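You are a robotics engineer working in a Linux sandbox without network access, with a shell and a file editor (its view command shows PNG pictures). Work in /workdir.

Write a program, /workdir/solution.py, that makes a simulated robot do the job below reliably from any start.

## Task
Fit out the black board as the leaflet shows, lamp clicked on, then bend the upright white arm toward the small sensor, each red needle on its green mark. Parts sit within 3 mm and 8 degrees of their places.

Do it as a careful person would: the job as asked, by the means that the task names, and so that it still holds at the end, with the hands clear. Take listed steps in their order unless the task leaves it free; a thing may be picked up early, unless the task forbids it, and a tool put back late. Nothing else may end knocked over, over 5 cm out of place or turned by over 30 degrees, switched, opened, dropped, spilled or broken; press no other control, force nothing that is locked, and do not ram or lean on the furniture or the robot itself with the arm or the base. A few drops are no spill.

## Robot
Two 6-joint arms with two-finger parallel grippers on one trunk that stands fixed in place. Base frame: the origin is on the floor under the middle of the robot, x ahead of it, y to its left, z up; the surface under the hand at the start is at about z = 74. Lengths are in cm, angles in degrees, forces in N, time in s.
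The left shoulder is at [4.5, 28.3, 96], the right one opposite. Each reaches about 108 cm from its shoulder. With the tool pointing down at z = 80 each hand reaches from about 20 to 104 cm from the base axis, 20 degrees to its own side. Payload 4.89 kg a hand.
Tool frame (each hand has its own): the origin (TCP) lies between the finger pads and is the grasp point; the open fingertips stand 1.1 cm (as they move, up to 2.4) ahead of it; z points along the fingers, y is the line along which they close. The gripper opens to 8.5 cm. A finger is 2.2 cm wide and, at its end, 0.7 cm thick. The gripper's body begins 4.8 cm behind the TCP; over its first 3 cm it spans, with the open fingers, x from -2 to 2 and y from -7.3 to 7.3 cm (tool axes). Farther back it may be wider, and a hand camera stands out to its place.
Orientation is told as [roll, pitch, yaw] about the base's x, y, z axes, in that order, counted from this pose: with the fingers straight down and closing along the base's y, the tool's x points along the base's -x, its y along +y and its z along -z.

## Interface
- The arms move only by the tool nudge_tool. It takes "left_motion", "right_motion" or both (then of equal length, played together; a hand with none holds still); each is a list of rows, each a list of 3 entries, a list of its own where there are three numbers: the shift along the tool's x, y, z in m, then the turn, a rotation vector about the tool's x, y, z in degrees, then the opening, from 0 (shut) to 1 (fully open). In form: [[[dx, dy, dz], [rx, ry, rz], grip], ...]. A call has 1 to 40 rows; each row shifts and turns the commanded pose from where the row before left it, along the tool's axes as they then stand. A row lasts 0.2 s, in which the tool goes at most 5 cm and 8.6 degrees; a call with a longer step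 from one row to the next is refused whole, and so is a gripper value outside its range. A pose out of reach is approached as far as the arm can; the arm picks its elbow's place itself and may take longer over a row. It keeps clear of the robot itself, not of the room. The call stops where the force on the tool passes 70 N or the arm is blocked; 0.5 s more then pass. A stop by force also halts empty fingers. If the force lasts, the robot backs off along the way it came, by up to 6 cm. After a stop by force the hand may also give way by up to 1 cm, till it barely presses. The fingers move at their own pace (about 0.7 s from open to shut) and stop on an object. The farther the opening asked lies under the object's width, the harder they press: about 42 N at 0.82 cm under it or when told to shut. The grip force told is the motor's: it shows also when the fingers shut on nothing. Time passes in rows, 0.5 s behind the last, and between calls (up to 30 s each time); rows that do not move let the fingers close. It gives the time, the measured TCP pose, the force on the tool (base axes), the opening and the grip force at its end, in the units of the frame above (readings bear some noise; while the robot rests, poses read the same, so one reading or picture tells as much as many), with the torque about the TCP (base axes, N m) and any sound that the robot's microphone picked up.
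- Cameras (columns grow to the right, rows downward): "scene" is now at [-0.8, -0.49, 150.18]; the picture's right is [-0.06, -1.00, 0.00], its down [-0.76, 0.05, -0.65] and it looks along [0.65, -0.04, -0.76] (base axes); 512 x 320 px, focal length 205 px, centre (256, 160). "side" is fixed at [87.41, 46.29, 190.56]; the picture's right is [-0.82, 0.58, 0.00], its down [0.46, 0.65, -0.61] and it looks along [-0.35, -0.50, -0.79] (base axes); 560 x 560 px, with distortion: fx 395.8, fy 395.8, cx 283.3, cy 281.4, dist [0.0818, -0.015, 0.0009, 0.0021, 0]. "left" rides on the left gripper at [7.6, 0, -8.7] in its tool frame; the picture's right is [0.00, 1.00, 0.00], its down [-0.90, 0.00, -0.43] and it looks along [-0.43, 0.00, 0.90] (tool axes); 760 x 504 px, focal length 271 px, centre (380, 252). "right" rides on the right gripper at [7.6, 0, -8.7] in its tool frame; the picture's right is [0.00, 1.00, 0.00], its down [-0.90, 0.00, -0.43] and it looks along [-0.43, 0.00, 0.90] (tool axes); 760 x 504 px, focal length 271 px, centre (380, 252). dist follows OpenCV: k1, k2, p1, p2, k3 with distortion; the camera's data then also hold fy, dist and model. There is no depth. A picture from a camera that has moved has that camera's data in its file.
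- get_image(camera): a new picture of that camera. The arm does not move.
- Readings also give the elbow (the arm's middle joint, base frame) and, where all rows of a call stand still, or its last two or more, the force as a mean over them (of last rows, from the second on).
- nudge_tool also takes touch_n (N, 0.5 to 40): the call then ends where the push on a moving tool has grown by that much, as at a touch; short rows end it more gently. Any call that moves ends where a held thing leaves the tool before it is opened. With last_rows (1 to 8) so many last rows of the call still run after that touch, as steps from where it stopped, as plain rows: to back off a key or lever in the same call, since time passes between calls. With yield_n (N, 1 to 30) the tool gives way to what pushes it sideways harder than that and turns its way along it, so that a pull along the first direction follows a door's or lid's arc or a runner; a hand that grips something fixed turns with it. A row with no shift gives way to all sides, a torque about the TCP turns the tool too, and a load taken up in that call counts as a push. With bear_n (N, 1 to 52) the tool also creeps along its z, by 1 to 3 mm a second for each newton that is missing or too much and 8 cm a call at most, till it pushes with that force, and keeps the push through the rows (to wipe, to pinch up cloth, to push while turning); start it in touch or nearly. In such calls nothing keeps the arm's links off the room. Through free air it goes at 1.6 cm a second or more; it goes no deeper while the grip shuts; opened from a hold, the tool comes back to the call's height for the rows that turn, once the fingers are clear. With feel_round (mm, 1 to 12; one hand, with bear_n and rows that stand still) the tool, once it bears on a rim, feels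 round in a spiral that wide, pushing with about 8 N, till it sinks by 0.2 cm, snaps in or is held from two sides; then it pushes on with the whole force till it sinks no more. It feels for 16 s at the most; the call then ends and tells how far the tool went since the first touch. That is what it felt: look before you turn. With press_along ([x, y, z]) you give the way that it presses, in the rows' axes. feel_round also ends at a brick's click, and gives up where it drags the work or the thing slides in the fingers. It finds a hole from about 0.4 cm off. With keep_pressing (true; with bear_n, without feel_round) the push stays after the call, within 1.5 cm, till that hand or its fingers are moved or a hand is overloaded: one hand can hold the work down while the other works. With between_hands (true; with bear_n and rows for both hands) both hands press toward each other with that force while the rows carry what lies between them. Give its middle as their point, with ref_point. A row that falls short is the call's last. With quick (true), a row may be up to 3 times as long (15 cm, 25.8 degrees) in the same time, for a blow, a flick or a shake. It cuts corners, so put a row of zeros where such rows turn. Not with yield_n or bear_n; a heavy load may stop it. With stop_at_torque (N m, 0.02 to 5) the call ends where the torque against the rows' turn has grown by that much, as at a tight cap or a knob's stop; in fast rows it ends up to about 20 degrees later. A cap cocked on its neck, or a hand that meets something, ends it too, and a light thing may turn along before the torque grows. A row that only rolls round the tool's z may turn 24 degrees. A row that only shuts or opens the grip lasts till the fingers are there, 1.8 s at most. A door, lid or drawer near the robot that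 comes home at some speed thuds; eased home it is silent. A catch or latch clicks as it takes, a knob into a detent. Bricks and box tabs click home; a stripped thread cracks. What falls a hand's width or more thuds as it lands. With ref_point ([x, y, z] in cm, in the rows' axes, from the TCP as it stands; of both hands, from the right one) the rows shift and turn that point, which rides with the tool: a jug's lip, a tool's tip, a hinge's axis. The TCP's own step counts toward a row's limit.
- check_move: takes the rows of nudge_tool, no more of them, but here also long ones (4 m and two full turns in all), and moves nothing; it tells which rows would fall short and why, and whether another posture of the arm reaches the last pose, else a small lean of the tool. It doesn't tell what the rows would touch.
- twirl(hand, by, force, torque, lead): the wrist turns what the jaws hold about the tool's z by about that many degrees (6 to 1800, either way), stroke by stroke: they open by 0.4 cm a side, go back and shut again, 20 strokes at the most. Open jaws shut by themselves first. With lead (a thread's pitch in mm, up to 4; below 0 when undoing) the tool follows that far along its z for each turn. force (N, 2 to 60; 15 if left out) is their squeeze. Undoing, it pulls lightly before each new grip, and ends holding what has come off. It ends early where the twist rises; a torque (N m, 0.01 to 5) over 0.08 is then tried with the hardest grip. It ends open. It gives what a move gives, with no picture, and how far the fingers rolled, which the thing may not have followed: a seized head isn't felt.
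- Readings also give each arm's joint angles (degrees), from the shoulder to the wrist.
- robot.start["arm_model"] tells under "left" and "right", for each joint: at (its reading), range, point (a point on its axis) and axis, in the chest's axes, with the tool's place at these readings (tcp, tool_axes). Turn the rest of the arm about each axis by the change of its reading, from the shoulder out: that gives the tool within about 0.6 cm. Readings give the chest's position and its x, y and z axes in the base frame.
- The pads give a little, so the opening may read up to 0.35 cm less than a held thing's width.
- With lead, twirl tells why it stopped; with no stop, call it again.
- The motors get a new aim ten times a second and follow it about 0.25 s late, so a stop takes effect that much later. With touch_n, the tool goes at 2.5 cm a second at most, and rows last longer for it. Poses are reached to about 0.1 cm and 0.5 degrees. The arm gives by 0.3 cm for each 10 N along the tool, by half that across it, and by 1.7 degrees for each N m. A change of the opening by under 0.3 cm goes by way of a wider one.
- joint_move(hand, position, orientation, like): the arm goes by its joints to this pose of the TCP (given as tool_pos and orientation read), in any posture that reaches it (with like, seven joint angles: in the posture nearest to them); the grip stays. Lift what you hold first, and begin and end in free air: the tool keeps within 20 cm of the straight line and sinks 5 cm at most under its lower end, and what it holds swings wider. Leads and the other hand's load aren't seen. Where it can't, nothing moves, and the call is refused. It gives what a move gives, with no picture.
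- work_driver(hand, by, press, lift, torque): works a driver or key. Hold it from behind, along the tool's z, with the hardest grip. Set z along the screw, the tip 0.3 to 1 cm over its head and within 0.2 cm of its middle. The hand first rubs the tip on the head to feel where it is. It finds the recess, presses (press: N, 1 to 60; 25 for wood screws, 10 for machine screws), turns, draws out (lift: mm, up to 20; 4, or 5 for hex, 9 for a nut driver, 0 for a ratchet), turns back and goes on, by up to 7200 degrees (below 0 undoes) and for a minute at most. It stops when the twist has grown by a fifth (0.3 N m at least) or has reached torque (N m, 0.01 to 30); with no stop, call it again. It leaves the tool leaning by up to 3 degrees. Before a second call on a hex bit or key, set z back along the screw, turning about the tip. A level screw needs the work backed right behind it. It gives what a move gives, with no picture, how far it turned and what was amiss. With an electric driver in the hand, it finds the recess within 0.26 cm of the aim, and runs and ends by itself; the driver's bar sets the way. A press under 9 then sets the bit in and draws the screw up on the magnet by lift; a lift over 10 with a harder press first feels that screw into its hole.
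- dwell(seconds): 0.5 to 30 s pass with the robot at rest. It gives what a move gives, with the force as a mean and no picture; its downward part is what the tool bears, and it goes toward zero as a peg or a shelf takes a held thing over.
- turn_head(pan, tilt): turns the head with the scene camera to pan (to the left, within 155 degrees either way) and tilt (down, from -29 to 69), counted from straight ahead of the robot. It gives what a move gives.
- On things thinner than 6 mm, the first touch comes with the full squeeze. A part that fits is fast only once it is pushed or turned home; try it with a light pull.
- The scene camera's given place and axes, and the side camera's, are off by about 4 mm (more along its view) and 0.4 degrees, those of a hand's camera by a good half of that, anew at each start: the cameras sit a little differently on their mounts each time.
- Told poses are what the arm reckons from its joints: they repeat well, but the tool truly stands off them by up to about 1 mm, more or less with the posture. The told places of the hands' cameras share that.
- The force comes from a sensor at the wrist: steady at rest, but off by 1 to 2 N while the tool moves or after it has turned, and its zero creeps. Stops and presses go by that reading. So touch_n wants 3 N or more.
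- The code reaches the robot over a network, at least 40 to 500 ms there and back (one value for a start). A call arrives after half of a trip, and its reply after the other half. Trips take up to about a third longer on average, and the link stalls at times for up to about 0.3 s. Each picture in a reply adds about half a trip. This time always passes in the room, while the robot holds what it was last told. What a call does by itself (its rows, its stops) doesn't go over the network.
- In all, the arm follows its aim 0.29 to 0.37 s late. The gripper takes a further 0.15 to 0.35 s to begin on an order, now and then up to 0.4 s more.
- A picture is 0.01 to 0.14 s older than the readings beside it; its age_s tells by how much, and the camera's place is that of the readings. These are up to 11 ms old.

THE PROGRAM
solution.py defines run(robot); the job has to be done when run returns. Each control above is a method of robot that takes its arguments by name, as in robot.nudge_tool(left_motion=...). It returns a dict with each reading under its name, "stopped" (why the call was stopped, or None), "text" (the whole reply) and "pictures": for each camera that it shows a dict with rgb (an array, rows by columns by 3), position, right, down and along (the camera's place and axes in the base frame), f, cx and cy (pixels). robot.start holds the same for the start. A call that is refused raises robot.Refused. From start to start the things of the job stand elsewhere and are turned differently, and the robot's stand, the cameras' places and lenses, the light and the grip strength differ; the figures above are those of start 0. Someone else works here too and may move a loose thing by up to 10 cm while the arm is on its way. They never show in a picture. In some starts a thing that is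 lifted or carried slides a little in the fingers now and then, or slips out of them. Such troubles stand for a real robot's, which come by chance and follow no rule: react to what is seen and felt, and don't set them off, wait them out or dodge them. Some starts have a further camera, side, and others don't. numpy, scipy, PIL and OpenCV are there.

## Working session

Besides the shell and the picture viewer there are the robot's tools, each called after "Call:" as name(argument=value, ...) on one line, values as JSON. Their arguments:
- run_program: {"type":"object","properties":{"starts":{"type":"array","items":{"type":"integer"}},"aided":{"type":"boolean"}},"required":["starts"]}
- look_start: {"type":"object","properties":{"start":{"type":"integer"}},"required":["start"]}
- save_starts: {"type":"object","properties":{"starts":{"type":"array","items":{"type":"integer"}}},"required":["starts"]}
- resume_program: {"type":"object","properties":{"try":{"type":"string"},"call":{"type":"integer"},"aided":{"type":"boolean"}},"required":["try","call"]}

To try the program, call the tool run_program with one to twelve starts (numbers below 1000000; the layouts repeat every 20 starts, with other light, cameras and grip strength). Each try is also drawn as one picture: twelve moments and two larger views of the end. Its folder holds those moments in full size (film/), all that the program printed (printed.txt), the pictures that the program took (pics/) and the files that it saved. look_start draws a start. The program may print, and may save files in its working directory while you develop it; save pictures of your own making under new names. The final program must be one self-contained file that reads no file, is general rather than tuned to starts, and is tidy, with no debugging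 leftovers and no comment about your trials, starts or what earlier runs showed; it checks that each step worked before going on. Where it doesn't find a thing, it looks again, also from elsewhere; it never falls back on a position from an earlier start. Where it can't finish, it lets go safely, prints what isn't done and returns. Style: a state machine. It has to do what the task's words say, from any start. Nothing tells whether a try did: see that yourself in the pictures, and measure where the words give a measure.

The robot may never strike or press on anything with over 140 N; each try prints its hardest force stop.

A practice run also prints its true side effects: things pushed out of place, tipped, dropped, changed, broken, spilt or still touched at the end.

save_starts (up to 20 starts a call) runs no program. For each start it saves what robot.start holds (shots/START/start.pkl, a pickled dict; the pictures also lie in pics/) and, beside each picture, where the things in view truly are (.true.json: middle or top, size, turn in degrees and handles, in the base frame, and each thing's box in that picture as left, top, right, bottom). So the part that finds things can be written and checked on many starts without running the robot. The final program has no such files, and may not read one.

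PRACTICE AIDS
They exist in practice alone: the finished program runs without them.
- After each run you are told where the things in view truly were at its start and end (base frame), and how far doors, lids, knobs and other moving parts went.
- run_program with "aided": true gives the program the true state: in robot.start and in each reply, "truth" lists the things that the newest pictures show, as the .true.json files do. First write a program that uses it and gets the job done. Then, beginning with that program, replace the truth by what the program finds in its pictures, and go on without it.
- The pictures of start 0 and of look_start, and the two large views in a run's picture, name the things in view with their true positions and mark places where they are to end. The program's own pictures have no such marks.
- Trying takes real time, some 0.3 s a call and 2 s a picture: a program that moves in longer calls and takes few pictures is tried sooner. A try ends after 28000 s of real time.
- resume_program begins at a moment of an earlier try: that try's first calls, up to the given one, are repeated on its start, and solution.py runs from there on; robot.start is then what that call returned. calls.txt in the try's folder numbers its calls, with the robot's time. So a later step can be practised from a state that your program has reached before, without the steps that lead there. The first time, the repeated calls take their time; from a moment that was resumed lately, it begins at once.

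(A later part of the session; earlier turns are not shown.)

View /tmp/m0.png

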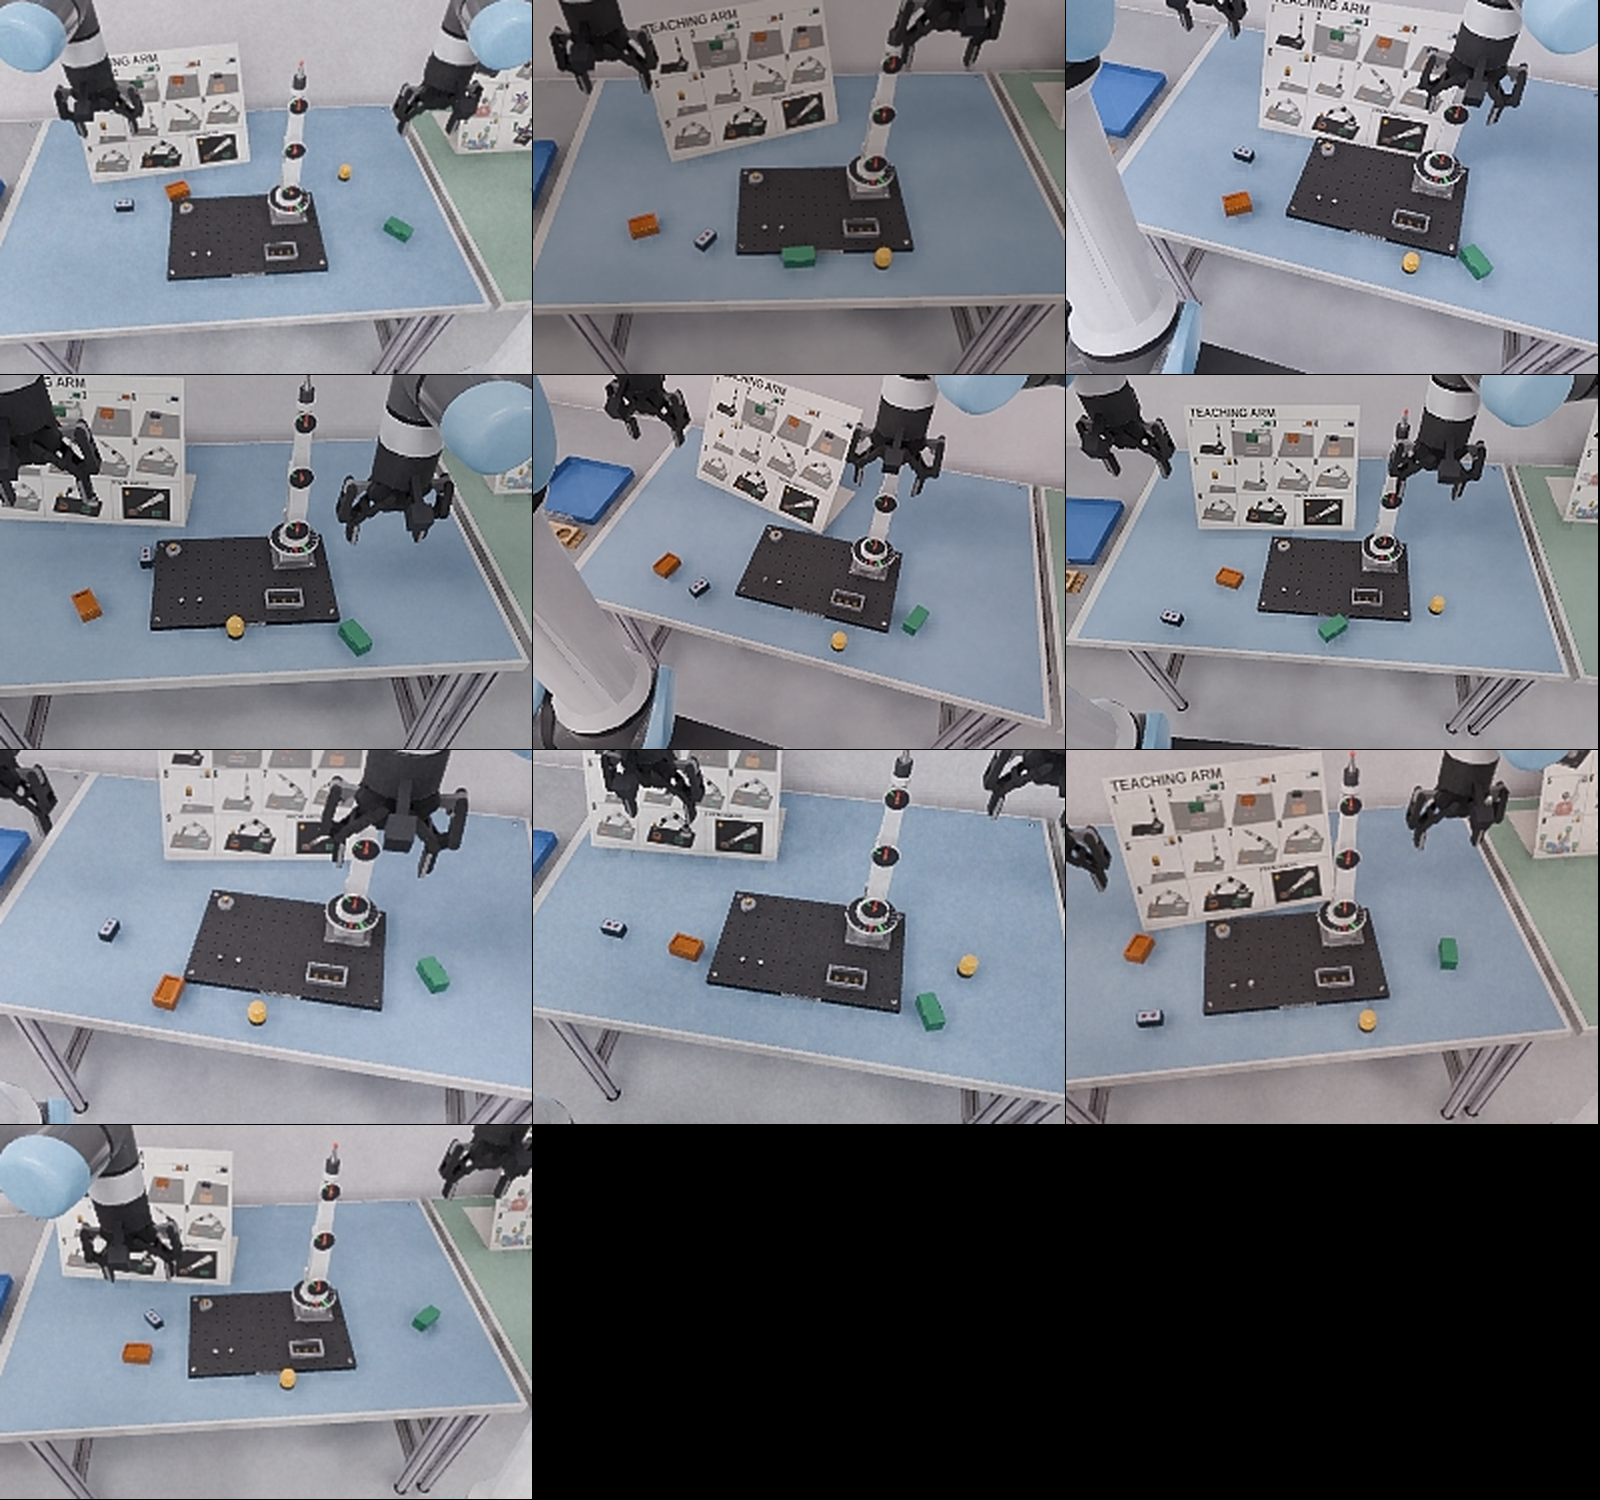

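View /tmp/m1.png

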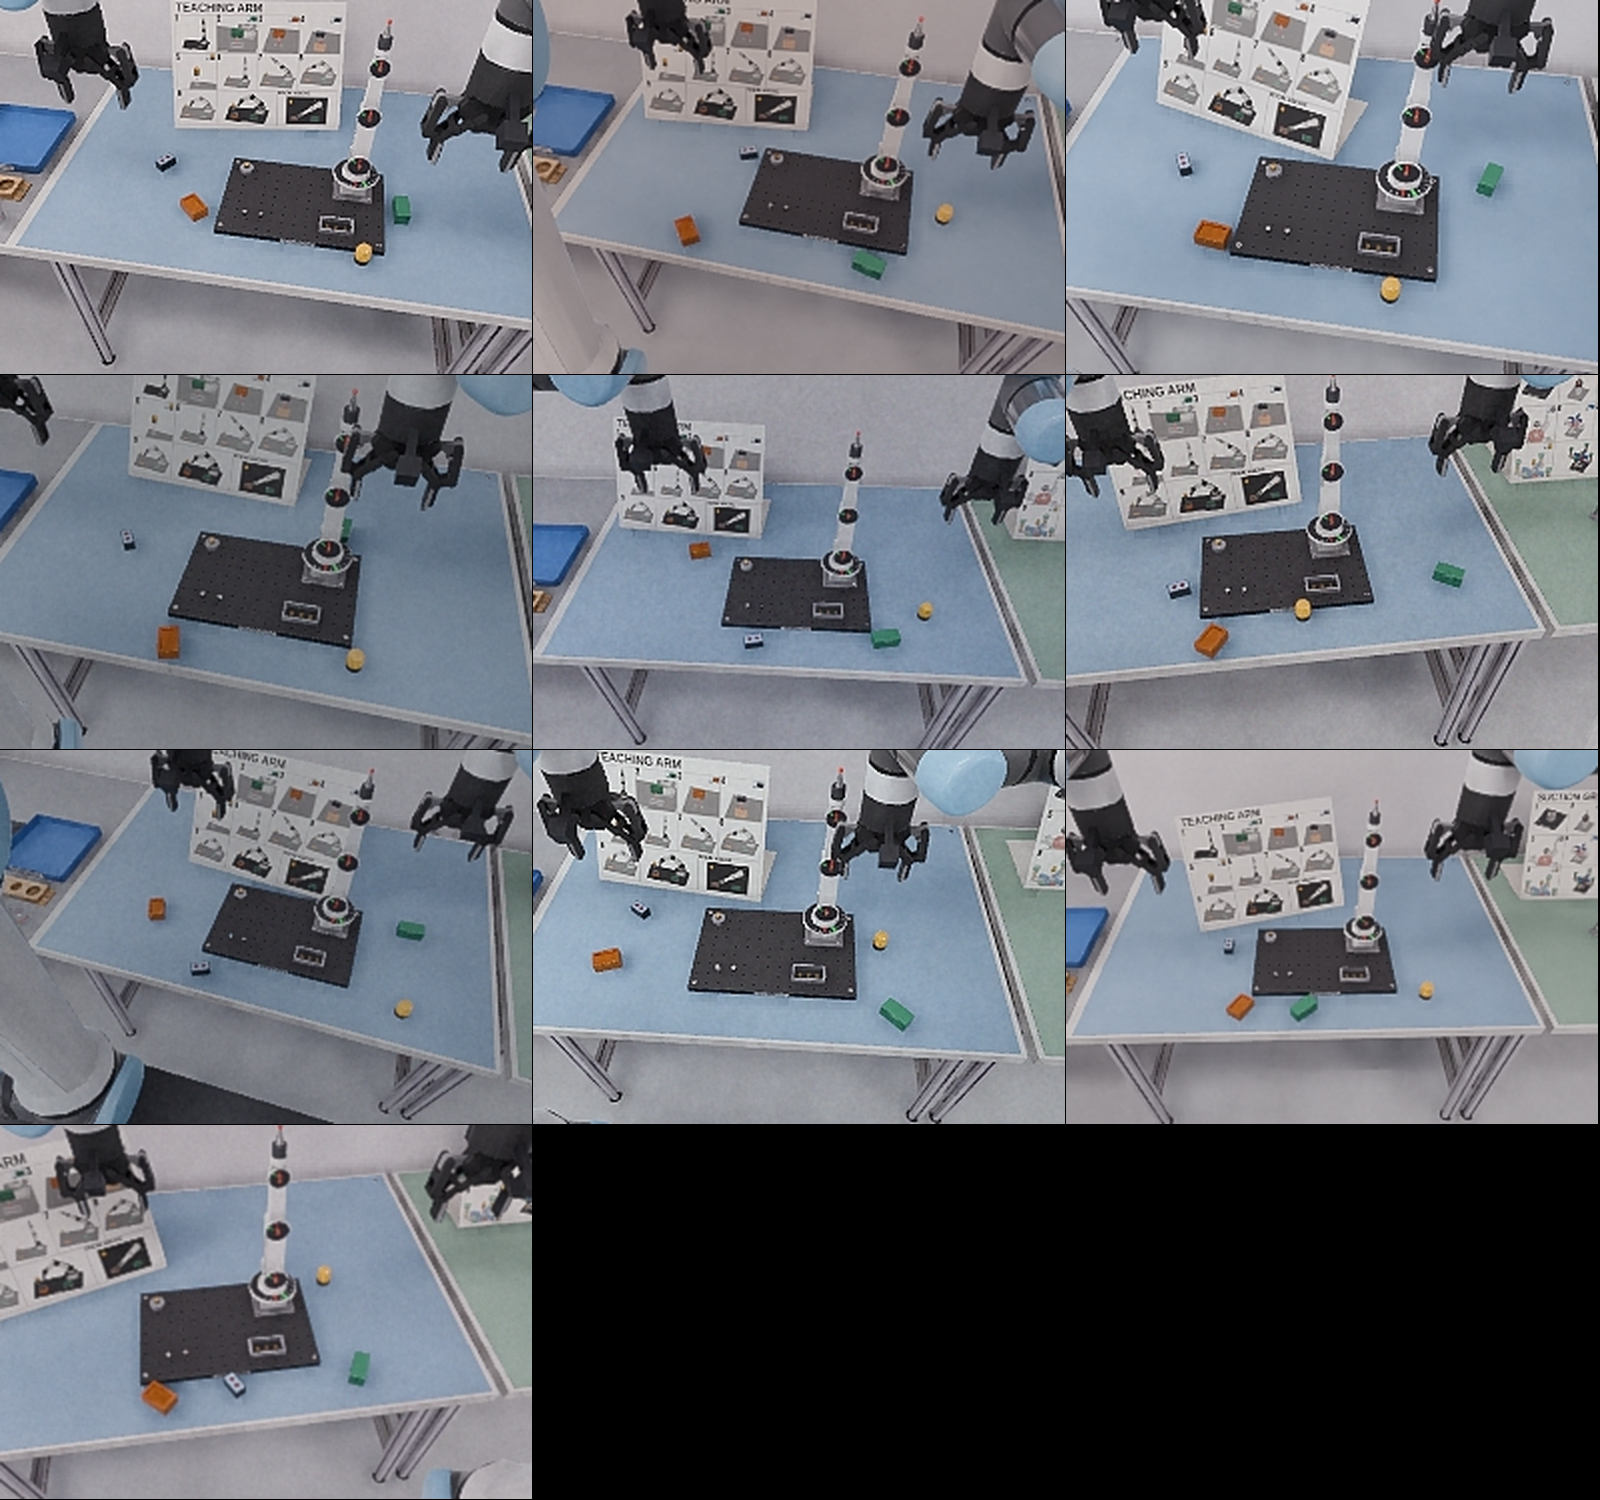

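```bash
mkdir -p /workdir/dev; cd /workdir; cat > dev/lib0.py <<'E'
import numpy as np, cv2, json
from scipy.spatial.transform import Rotation as Rot
R0=np.diag([-1.,1,-1])
def rpy(r,p,y): return Rot.from_euler('xyz',[r,p,y],degrees=True).as_matrix()@R0
def rot(axis,deg): return Rot.from_rotvec(np.radians(deg)*np.array(axis,float)).as_matrix()
CAM=np.array([7.6,0,-8.7])
class H:
    def __init__(s,robot):
        s.r=robot; s.last=robot.start; s.grip={h:min(1,robot.start[h+'_width']/8.5) if robot.start[h+'_grasp_force']<5 else 0 for h in('left','right')}
    def pose(s,h): return np.array(s.last[h+'_tool_pos']),rpy(*s.last[h+'_orientation'])
    def rows(s,h,way,step=4.5,ang=8,grip=None):
        p,R=s.pose(h); out=[]
        if grip is not None: s.grip[h]=grip
        for q,Q in way:
            q=p if q is None else np.array(q,float); Q=R if Q is None else Q
            rv=Rot.from_matrix(R.T@Q).as_rotvec()
            n=int(max(1,np.ceil(np.linalg.norm(q-p)/step),np.ceil(np.degrees(np.linalg.norm(rv))/ang)))
            for i in range(n):
                Ri=R@Rot.from_rotvec(rv*i/n).as_matrix()
                out.append([list(Ri.T@(q-p)/n/100),list(np.degrees(rv)/n),s.grip[h]])
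            p,R=q,Q
        return out
    def go(s,h,*way,step=4.5,ang=8,grip=None,tag='',**kw):
        rows=s.rows(h,way,step,ang,grip)
        for i in range(0,len(rows),40):
            s.last=s.r.nudge_tool(**{h+'_motion':rows[i:i+40]},**kw)
            if s.last['stopped']: break
        s.show(h,tag+' aim %s'%(np.round(way[-1][0],2) if way[-1][0] is not None else None))
        return s.last
    def show(s,h,tag=''):
        L=s.last
        extra=[l for l in L['text'].split('\n') if not l.startswith(('left_','right_','chest','head','time'))]
        print(tag,h,'t',L['time'],L[h+'_tool_pos'],L[h+'_orientation'],'F',L[h+'_force'],'M',L[h+'_moment'],'w',L[h+'_width'],L[h+'_grasp_force'],'q',L[h+'_joint angles'],L['stopped'],extra,list(L.get('pictures',{})))
    def cam(s,h,c,R,**kw):
        return s.go(h,(np.array(c)-R@CAM,R),**kw)
    def pic(s,c): 
        r=s.r.get_image(camera=c); return r['pictures'][c]
E
cat dev/lib0.py > solution.py; cat >> solution.py <<'E'
def run(robot):
    h=H(robot)
    n=rot([0,0,1],7)@np.array([-np.cos(.35),0,np.sin(.35)]); up=rot([0,0,1],7)@np.array([np.sin(.35),0,np.cos(.35)]); lf=rot([0,0,1],7)@np.array([0,1,0])
    c=np.array([85.7,15.4,87.3])
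    R=rpy(0,-44,7)
    h.go('left',([60,20,105],R))
    print(h.last['text'],h.last.keys())
    for u in (12,4,-2):
        for l in (10,-9):
            h.cam('left',c+n*17+up*u+lf*l,R); h.pic('left')
    R=rpy(0,0,0)
    h.go('left',([62,15,98],R))
    h.go('left',([70,25.9,82],R)); h.pic('left')
    h.go('left',([73,13,82],R)); h.pic('left')
    h.go('left',([67,9,83],R)); h.pic('left')
    h.go('left',([55,7,82],R)); h.pic('left')
    h.go('left',([55,25,100],R))
    h.go('right',([58,-38.9,82],R)); h.pic('right')
    h.go('right',([75,-30.5,83],R)); h.pic('right')
    h.go('right',([50,-30,90],R),([51,-11,90],R),([52,-11,82],R)); h.pic('right')
    h.go('right',([48,-13.8,95],R)); h.pic('right')
    R=rpy(0,-64.4,0)
    h.cam('right',[42,-13.8,97],R); h.pic('right')
    h.cam('right',[45,-13.8,108],R); h.pic('right')
    h.cam('right',[45,-13.8,98],R); h.pic('right')
    h.cam('right',[45,-13.8,88],R); h.pic('right')
    h.pic('side');h.pic('scene')
E
```

```text
(no output)
```

Call:
run_program(starts=[0], aided=true)

```text
start 0: the program ran to its end; ended at 44 s after 41 calls; force stops 0; side effects: none; picture: runs/002_start0/film.png
truly, at the start (base frame, cm): battery pack middle [56.4, -38.9, 75.5], turned 43.0 degrees; sensor nest middle [73.0, 13.1, 75.2], turned 112.0 degrees; small target sensor middle [68.9, 25.9, 75.1], turned 94.0 degrees; warning lamp middle [75.8, -30.5, 76.1], turned 166.0 degrees; teaching arm elbow middle [64.0, -13.8, 100.2], turned to -0.0 degrees (shut -15.0, open 90.0); teaching arm wrist middle [64.0, -13.8, 108.7], turned to -0.0 degrees (shut -15.0, open 90.0); teaching arm shoulder middle [63.9, -13.8, 89.5], turned to 0.0 degrees (shut -15.0, open 60.0); teaching arm turret middle [63.8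, -13.8, 82.2], turned to 0.0 degrees (shut -30.0, open 60.0); leaflet middle [90.5, 16.0, 87.3], turned -83.0 degrees
truly, at the end (base frame, cm): battery pack middle [56.4, -38.9, 75.5], turned 43.0 degrees; sensor nest middle [73.0, 13.1, 75.2], turned 112.0 degrees; small target sensor middle [68.9, 25.9, 75.1], turned 94.0 degrees; warning lamp middle [75.8, -30.5, 76.1], turned 166.0 degrees; teaching arm shoulder middle [63.9, -13.8, 89.5], turned to 0.0 degrees (shut -15.0, open 60.0); teaching arm turret middle [63.8, -13.8, 82.2], turned to 0.0 degrees (shut -30.0, open 60.0); teaching arm elbow middle [64.0, -13.8, 100.2], turned to -0.0 degrees (shut -15.0, open 90.0); teaching arm wrist middle [64.0, -13.8, 108.7], turned to -0.0 degrees (shut -15.0, open 90.0); leaflet middle [90.5, 16.0, 87.3], turned -83.0 degrees; large setting master middle [43.1, 60.2, 75.8], turned -90.0 degrees
truly, parts that move: teaching arm elbow turns from -15 (shut) to 90 (open) degrees: -0 at the start, -0 to -0 on the way, -0 at the end; teaching arm wrist turns from -15 (shut) to 90 (open) degrees: -0 at the start, -0 to -0 on the way, -0 at the end; teaching arm shoulder turns from -15 (shut) to 60 (open) degrees: 0 at the start, 0 to 0 on the way, 0 at the end; teaching arm turret turns from -30 (shut) to 60 (open) degrees: 0 at the start, 0 to 0 on the way, 0 at the end
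, 7.05, 82.02] [-0.1, 0.0, 0.1] F [-0.1, 0.2, -0.1] M [-0.02, 0.0, -0.01] w 8.51 0.1 q [22.6, 28.6, 0.0, 105.2, 133.8, 89.9, 22.7] None ["left joints allow a turn about the tool's z of: [190.0, -150.0]"] []
 aim [ 55  25 100] left t 25.7 [55.03, 24.89, 99.98] [-0.2, 0.0, 0.1] F [-0.4, 0.2, 0.0] M [-0.02, -0.06, -0.02] w 8.51 0.1 q [4.2, 4.9, 0.0, 106.3, 111.2, 89.8, 4.3] None ["left joints allow a turn about the tool's z of: [180.0, -170.0]"] []
 aim [ 58.  -38.9  82. ] right t 27.5 [58.04, -38.92, 81.98] [-0.1, -0.1, -0.1] F [-0.1, 0.0, -0.6] M [-0.02, -0.02, 0.02] w 8.51 0.0 q [-11.5, 20.3, 0.0, 118.9, 139.3, 90.1, -11.4] None ["right joints allow a turn about the tool's z of: [180.0, -160.0]"] []
 aim [ 75.  -30.5  83. ] right t 29.6 [74.94, -30.36, 83.01] [-0.2, 0.0, -0.1] F [-0.3, -0.4, -0.4] M [0.04, -0.05, 0.0] w 8.51 0.1 q [-1.4, 38.2, 0.0, 86.2, 124.4, 90.1, -1.4] None ["right joints allow a turn about the tool's z of: [170.0, -170.0]"] []
 aim [ 52 -11  82] right t 33.2 [51.84, -11.14, 82.14] [0.3, 0.3, 0.4] F [0.3, -0.5, 0.2] M [0.09, 0.07, 0.02] w 8.51 0.1 q [19.7, 23.4, 0.0, 113.5, 136.7, 89.6, 19.3] None ["right joints allow a turn about the tool's z of: [150.0, -190.0]"] []
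 aim [ 48.  -13.8  95. ] right t 35.2 [47.92, -13.83, 94.96] [0.1, -0.2, -0.1] F [-0.5, -1.3, -0.5] M [0.18, -0.05, 0.01] w 8.51 0.0 q [18.5, 5.9, 0.0, 113.3, 119.5, 90.0, 18.6] None ["right joints allow a turn about the tool's z of: [150.0, -190.0]"] []
 aim [ 53.13 -13.8  100.09] right t 38.1 [53.15, -13.81, 100.08] [0.0, -64.4, 0.2] F [-1.0, 0.1, 0.3] M [0.01, -0.13, 0.0] w 8.51 0.1 q [27.2, 17.3, 0.0, 135.4, 214.4, 114.2, 12.5] None ["right joints allow a turn about the tool's z of: [160.0, -180.0]"] []
 aim [ 56.13 -13.8  111.09] right t 39.9 [56.14, -13.77, 111.1] [-0.1, -64.3, -0.1] F [-0.8, 0.0, 0.0] M [0.05, -0.14, 0.02] w 8.51 0.1 q [25.5, 4.6, 0.0, 126.2, 192.7, 113.0, 11.7] None ["right joints allow a turn about the tool's z of: [160.0, -180.0]"] []
 aim [ 56.13 -13.8  101.09] right t 41.5 [56.15, -13.83, 101.08] [0.0, -64.4, -0.1] F [-1.6, -0.3, 1.3] M [0.07, -0.01, 0.06] w 8.51 0.0 q [25.3, 17.9, 0.0, 131.6, 211.5, 112.9, 11.6] None ["right joints allow a turn about the tool's z of: [160.0, -180.0]"] []
 aim [ 56.13 -13.8   91.09] right t 43.1 [56.13, -13.82, 91.1] [0.0, -64.4, -0.1] F [-1.1, 0.5, 0.4] M [0.01, -0.11, -0.03] w 8.51 0.2 q [25.4, 34.7, 0.0, 132.3, 229.1, 112.9, 11.6] None ["right joints allow a turn about the tool's z of: [160.0, -180.0]"] []
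```

```bash
cd /workdir/runs/002_start0; ls . pics film; head -40 printed.txt | cut -c1-400; head calls.txt | cut -c1-300
cat > /workdir/dev/mont.py <<'E'
import sys
from PIL import Image
# mont.py out cols scale rot crop(l,t,r,b or -) files
out,cols,sc,rt,crop=sys.argv[1:6]; fs=sys.argv[6:]; cols=int(cols); sc=float(sc)
ims=[]
for f in fs:
    im=Image.open(f).convert('RGB')
    if crop!='-': im=im.crop(tuple(map(int,crop.split(','))))
    im=im.resize((int(im.width*sc),int(im.height*sc)),Image.BICUBIC).rotate(int(rt))
    from PIL import ImageDraw
    ImageDraw.Draw(im).text((3,3),f[-34:],fill=(255,255,0))
    ims.append(im)
w=max(i.width for i in ims);h=max(i.height for i in ims)
W=Image.new('RGB',(w*cols,h*((len(ims)+cols-1)//cols)))
for i,im in enumerate(ims): W.paste(im,((i%cols)*w,(i//cols)*h))
W.save(out)
E
python3 /workdir/dev/mont.py /tmp/m.png 2 1 180 - $(ls pics/*left.png | grep -v 000_| head -6)
```

```text
.:
calls.txt
film
film.png
pics
printed.txt
solution.py

film:
00_0s.png
01_6s.png
02_12s.png
03_12s.png
04_19s.png
05_26s.png
06_33s.png
07_38s.png
08_43s.png
09_43s.png
10_44s.png
11_44s.png

pics:
000_left.json
000_left.png
000_right.json
000_right.png
000_scene.json
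000_scene.png
000_side.json
000_side.png
003_left.json
003_left.png
006_left.json
006_left.png
008_left.json
008_left.png
010_left.json
010_left.png
013_left.json
013_left.png
015_left.json
015_left.png
019_left.json
019_left.png
021_left.json
021_left.png
023_left.json
023_left.png
025_left.json
025_left.png
029_right.json
029_right.png
031_right.json
031_right.png
034_right.json
034_right.png
036_right.json
036_right.png
038_right.json
038_right.png
041_right.json
041_right.png
043_right.json
043_right.png
045_right.json
045_right.png
046_side.json
046_side.png
048_scene.json
048_scene.png
 aim [ 60  20 105] left t 2.0 [60.02, 20.05, 104.98] [0.1, -44.1, 7.0] F [1.2, 0.1, 0.4] M [0.03, 0.08, -0.07] w 8.51 0.1 q [15.2, 3.9, 0.0, 121.5, 167.3, 105.4, 16.4] None ["left joints allow a turn about the tool's z of: [190.0, -150.0]"] []
time: 2.0
left_tool_pos: [60.02, 20.05, 104.98]
left_orientation: [0.1, -44.1, 7.0]
left_force: [1.2, 0.1, 0.4]
left_moment: [0.03, 0.08, -0.07]
left_width: 8.51
left_grasp_force: 0.1
left_joint angles: [15.2, 3.9, 0.0, 121.5, 167.3, 105.4, 16.4]
left_elbow: [8.61, 40.61, 138.39]
right_tool_pos: [60.22, -38.39, 101.53]
right_orientation: [-0.1, -0.1, -0.1]
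right_force: [-0.6, -0.4, -0.3]
right_moment: [0.06, -0.08, -0.01]
right_width: 8.51
right_grasp_force: 0.1
right_joint angles: [-10.5, 7.3, 0.0, 101.2, 108.6, 90.1, -10.4]
right_elbow: [11.49, -42.31, 138.18]
left joints allow a turn about the tool's z of: [190.0, -150.0]
chest position: [0.01, -0.0, 95.98]
chest axes: [[1.0, 0.0001, 0.0], [-0.0001, 1.0, 0.0], [0.0, 0.0, 1.0]]
head pan, tilt: [-3.7, 49.6] dict_keys(['stopped', 'text', 'time', 'left_tool_pos', 'left_orientation', 'left_force', 'left_moment', 'left_width', 'left_grasp_force', 'left_joint angles', 'left_elbow', 'right_tool_pos', 'right_orientation', 'right_force', 'right_moment', 'right_width', 'right_grasp_force', 'right_joint angles', 'right_elbow', "left joints allow a turn about the tool's z of", 'ches
 aim [ 84.14  25.28 103.42] left t 4.0 [84.08, 25.2, 103.41] [0.3, -44.0, 6.9] F [0.8, -0.6, 0.9] M [0.06, 0.08, 0.01] w 8.51 0.1 q [5.1, 29.9, 0.0, 88.9, 162.1, 98.5, 8.7] None ["left joints allow a turn about the tool's z of: [180.0, -160.0]"] []
 aim [ 86.46   6.43 103.42] left t 6.3 [86.38, 6.44, 103.46] [-0.4, -43.8, 7.0] F [0.9, -0.4, 0.6] M [0.07, 0.08, -0.01] w 8.51 0.1 q [20.0, 41.7, 0.0, 68.2, 150.5, 107.9, 20.1] None ["left joints allow a turn about the tool's z of: [190.0, -150.0]"] []
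 aim [81.42 24.95 95.91] left t 8.4 [81.4, 24.97, 95.99] [-0.1, -44.4, 7.0] F [0.7, 0.4, 0.4] M [0.03, 0.03, -0.09] w 8.51 0.2 q [5.5, 32.8, 0.0, 97.5, 174.0, 98.6, 9.0] None ["left joints allow a turn about the tool's z of: [180.0, -160.0]"] []
 aim [83.73  6.09 95.91] left t 10.4 [83.86, 6.12, 95.89] [0.3, -43.7, 6.9] F [0.7, 0.3, 0.8] M [-0.01, 0.08, -0.08] w 8.51 0.0 q [21.1, 43.7, 0.0, 76.6, 160.3, 109.2, 21.1] None ["left joints allow a turn about the tool's z of: [190.0, -150.0]"] []
 aim [79.38 24.7  90.27] left t 12.5 [79.29, 24.69, 90.19] [-0.1, -44.0, 6.9] F [1.3, -0.3, 0.8] M [0.08, 0.14, -0.01] w 8.51 0.1 q [5.9, 36.3, 0.0, 102.5, 182.1, 98.7, 9.2] None ["left joints allow a turn about the tool's z of: [180.0, -160.0]"] []
 aim [81.69  5.84 90.27] left t 14.5 [81.82, 5.83, 90.3] [0.1, -43.9, 6.9] F [0.5, -0.1, 0.5] M [0.04, 0.04, -0.06] w 8.51 0.1 q [21.9, 46.1, 0.0, 82.0, 168.2, 109.6, 21.6] None ["left joints allow a turn about the tool's z of: [190.0, -150.0]"] []
 aim [62 15 98] left t 16.8 [61.9, 14.91, 97.94] [-0.3, -0.3, 0.2] F [0.3, 0.0, 1.1] M [0.03, 0.04, -0.02] w 8.51 0.0 q [13.3, 19.1, 0.0, 92.0, 111.5, 89.8, 13.5] None ["left joints allow a turn about the tool's z of: [180.0, -160.0]"] []
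 aim [70.  25.9 82. ] left t 18.6 [69.98, 26.02, 81.96] [0.1, 0.3, 0.2] F [0.3, 0.4, -0.2] M [-0.06, 0.02, 0.02] w 8.51 0.3 q [2.3, 34.8, 0.0, 94.2, 128.8, 90.1, 2.5] None ["left joints allow a turn about the tool's z of: [170.0, -170.0]"] []
 aim [73 13 82] left t 20.4 [72.89, 12.95, 82.0] [0.3, -0.2, -0.3] F [0.4, 0.8, 0.0] M [-0.11, 0.06, 0.0] w 8.51 0.0 q [13.0, 42.4, 0.0, 80.3, 122.8, 90.3, 12.7] None ["left joints allow a turn about the tool's z of: [180.0, -160.0]"] []
 aim [67  9 83] left t 21.8 [67.09, 9.05, 83.01] [-0.1, 0.0, 0.1] F [0.1, 0.1, -0.1] M [0.01, 0.04, 0.0] w 8.51 0.1 q [17.2, 37.6, 0.0, 87.3, 125.0, 89.9, 17.3] None ["left joints allow a turn about the tool's z of: [190.0, -150.0]"] []
 aim [55  7 82] left t 23.5 [54.98, 7.05, 82.02] [-0.1, 0.0, 0.1] F [-0.1, 0.2, -0.1] M [-0.02, 0.0, -0.01] w 8.51 0.1 q [22.6, 28.6, 0.0, 105.2, 133.8, 89.9, 22.7] None ["left joints allow a turn about the tool's z of: [190.0, -150.0]"] []
 aim [ 55  25 100] left t 25.7 [55.03, 24.89, 99.98] [-0.2, 0.0, 0.1] F [-0.4, 0.2, 0.0] M [-0.02, -0.06, -0.02] w 8.51 0.1 q [4.2, 4.9, 0.0, 106.3, 111.2, 89.8, 4.3] None ["left joints allow a turn about the tool's z of: [180.0, -170.0]"] []
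 aim [ 58.  -38.9  82. ] right t 27.5 [58.04, -38.92, 81.98] [-0.1, -0.1, -0.1] F [-0.1, 0.0, -0.6] M [-0.02, -0.02, 0.02] w 8.51 0.0 q [-11.5, 20.3, 0.0, 118.9, 139.3, 90.1, -11.4] None ["right joints allow a turn about the tool's z of: [180.0, -160.0]"] []
 aim [ 75.  -30.5  83. ] right t 29.6 [74.94, -30.36, 83.01] [-0.2, 0.0, -0.1] F [-0.3, -0.4, -0.4] M [0.04, -0.05, 0.0] w 8.51 0.1 q [-1.4, 38.2, 0.0, 86.2, 124.4, 90.1, -1.4] None ["right joints allow a turn about the tool's z of: [170.0, -170.0]"] []
 aim [ 52 -11  82] right t 33.2 [51.84, -11.14, 82.14] [0.3, 0.3, 0.4] F [0.3, -0.5, 0.2] M [0.09, 0.07, 0.02] w 8.51 0.1 q [19.7, 23.4, 0.0, 113.5, 136.7, 89.6, 19.3] None ["right joints allow a turn about the tool's z of: [150.0, -190.0]"] []
 aim [ 48.  -13.8  95. ] right t 35.2 [47.92, -13.83, 94.96] [0.1, -0.2, -0.1] F [-0.5, -1.3, -0.5] M [0.18, -0.05, 0.01] w 8.51 0.0 q [18.5, 5.9, 0.0, 113.3, 119.5, 90.0, 18.6] None ["right joints allow a turn about the tool's z of: [150.0, -190.0]"] []
 aim [ 53.13 -13.8  100.09] right t 38.1 [53.15, -13.81, 100.08] [0.0, -64.4, 0.2] F [-1.0, 0.1, 0.3] M [0.01, -0.13, 0.0] w 8.51 0.1 q [27.2, 17.3, 0.0, 135.4, 214.4, 114.2, 12.5] None ["right joints allow a turn about the tool's z of: [160.0, -180.0]"] []
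 aim [ 56.13 -13.8  111.09] right t 39.9 [56.14, -13.77, 111.1] [-0.1, -64.3, -0.1] F [-0.8, 0.0, 0.0] M [0.05, -0.14, 0.02] w 8.51 0.1 q [25.5, 4.6, 0.0, 126.2, 192.7, 113.0, 11.7] None ["right joints allow a turn about the tool's z of: [160.0, -180.0]"] []
1 2.0 s nudge_tool
2 4.0 s nudge_tool
3 4.2 s get_image
4 6.3 s nudge_tool
5 6.5 s get_image
6 8.4 s nudge_tool
7 8.5 s get_image
8 10.4 s nudge_tool
9 10.6 s get_image
10 12.5 s nudge_tool
```

View /tmp/m.png

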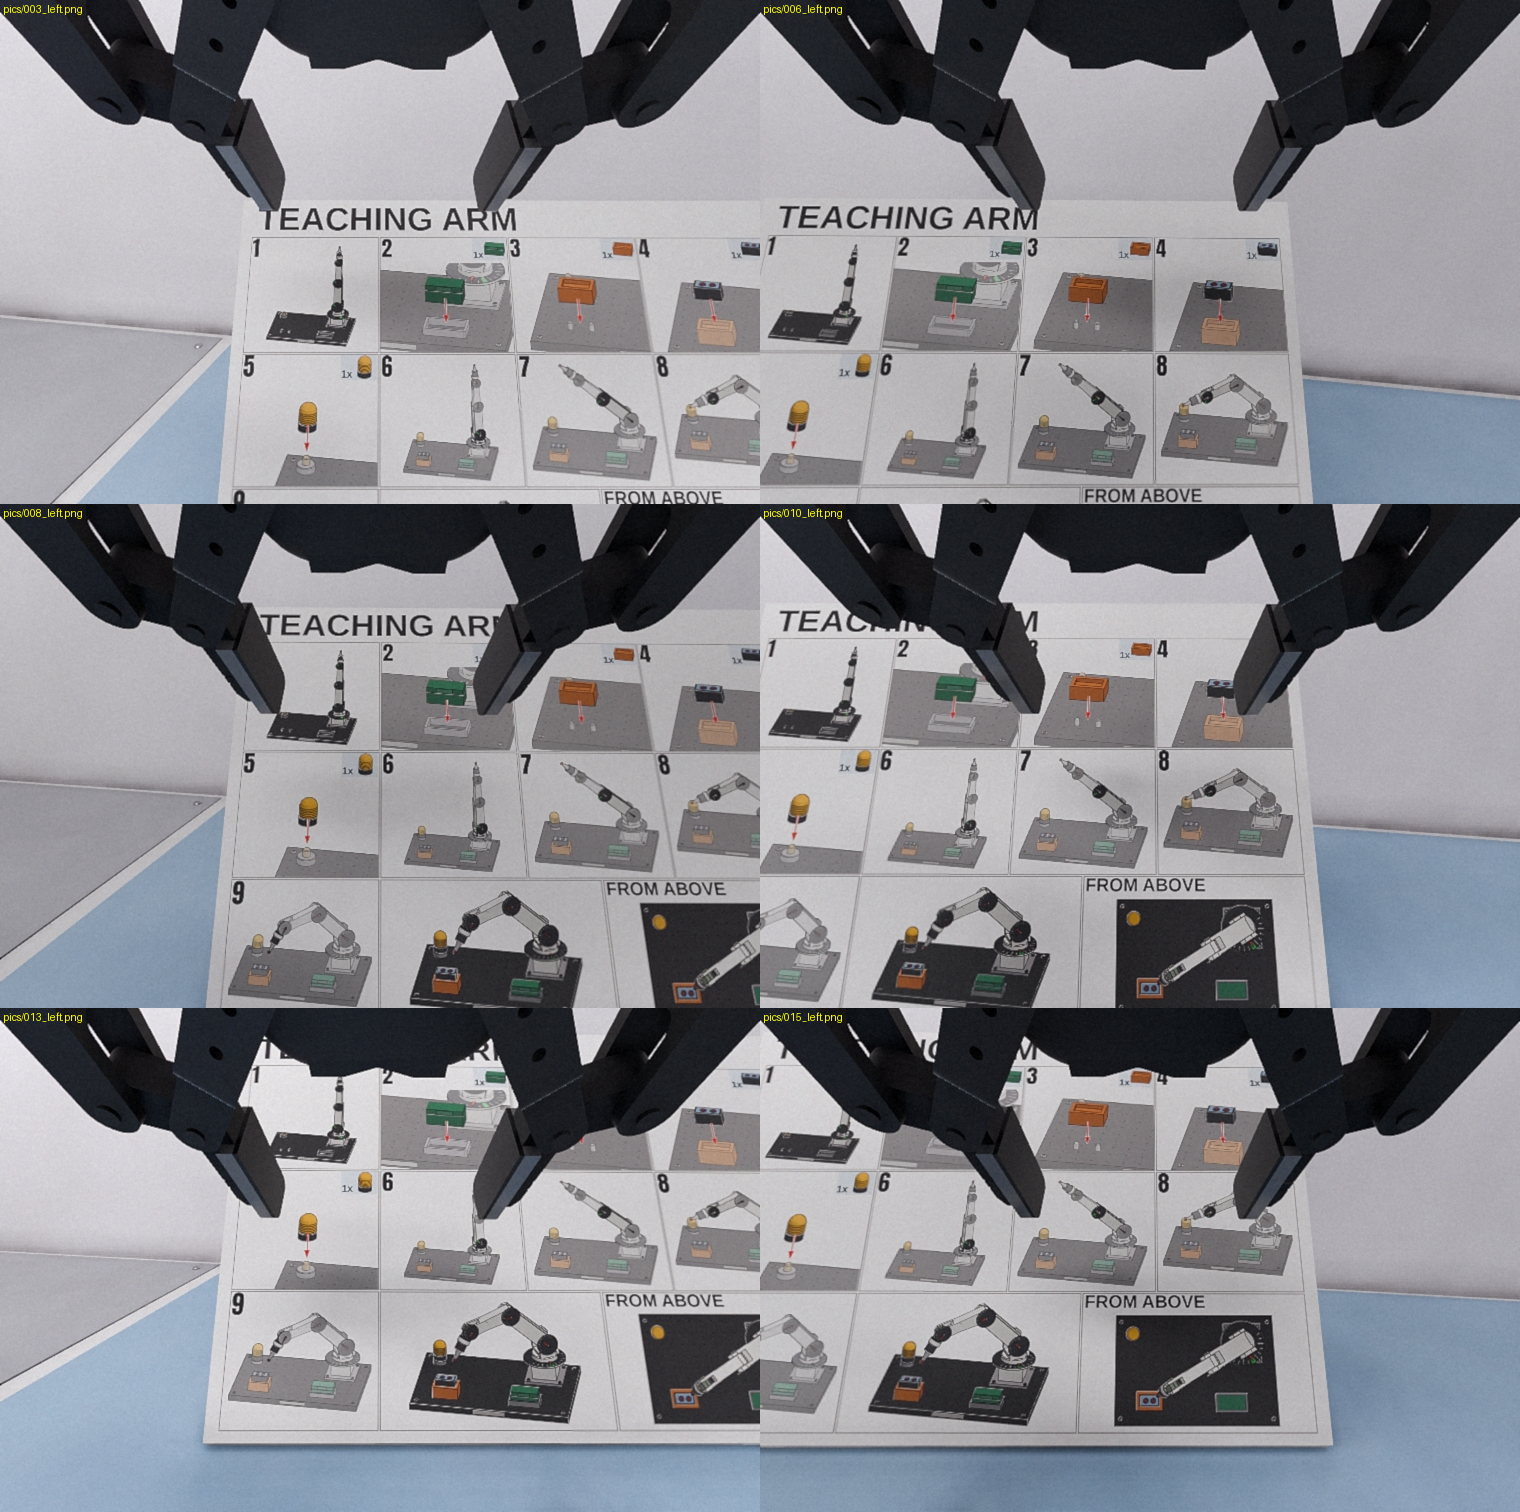

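```bash
cd /workdir/runs/002_start0; python3 /workdir/dev/mont.py /tmp/m.png 3 2.2 180 260,110,500,310 pics/019_left.png pics/021_left.png pics/023_left.png pics/025_left.png pics/029_right.png pics/031_right.png pics/034_right.png;  python3 /workdir/dev/mont.py /tmp/m2.png 3 2.0 180 250,0,510,450 pics/036_right.png pics/038_right.png pics/041_right.png pics/043_right.png pics/045_right.png
```

```text
(no output)
```

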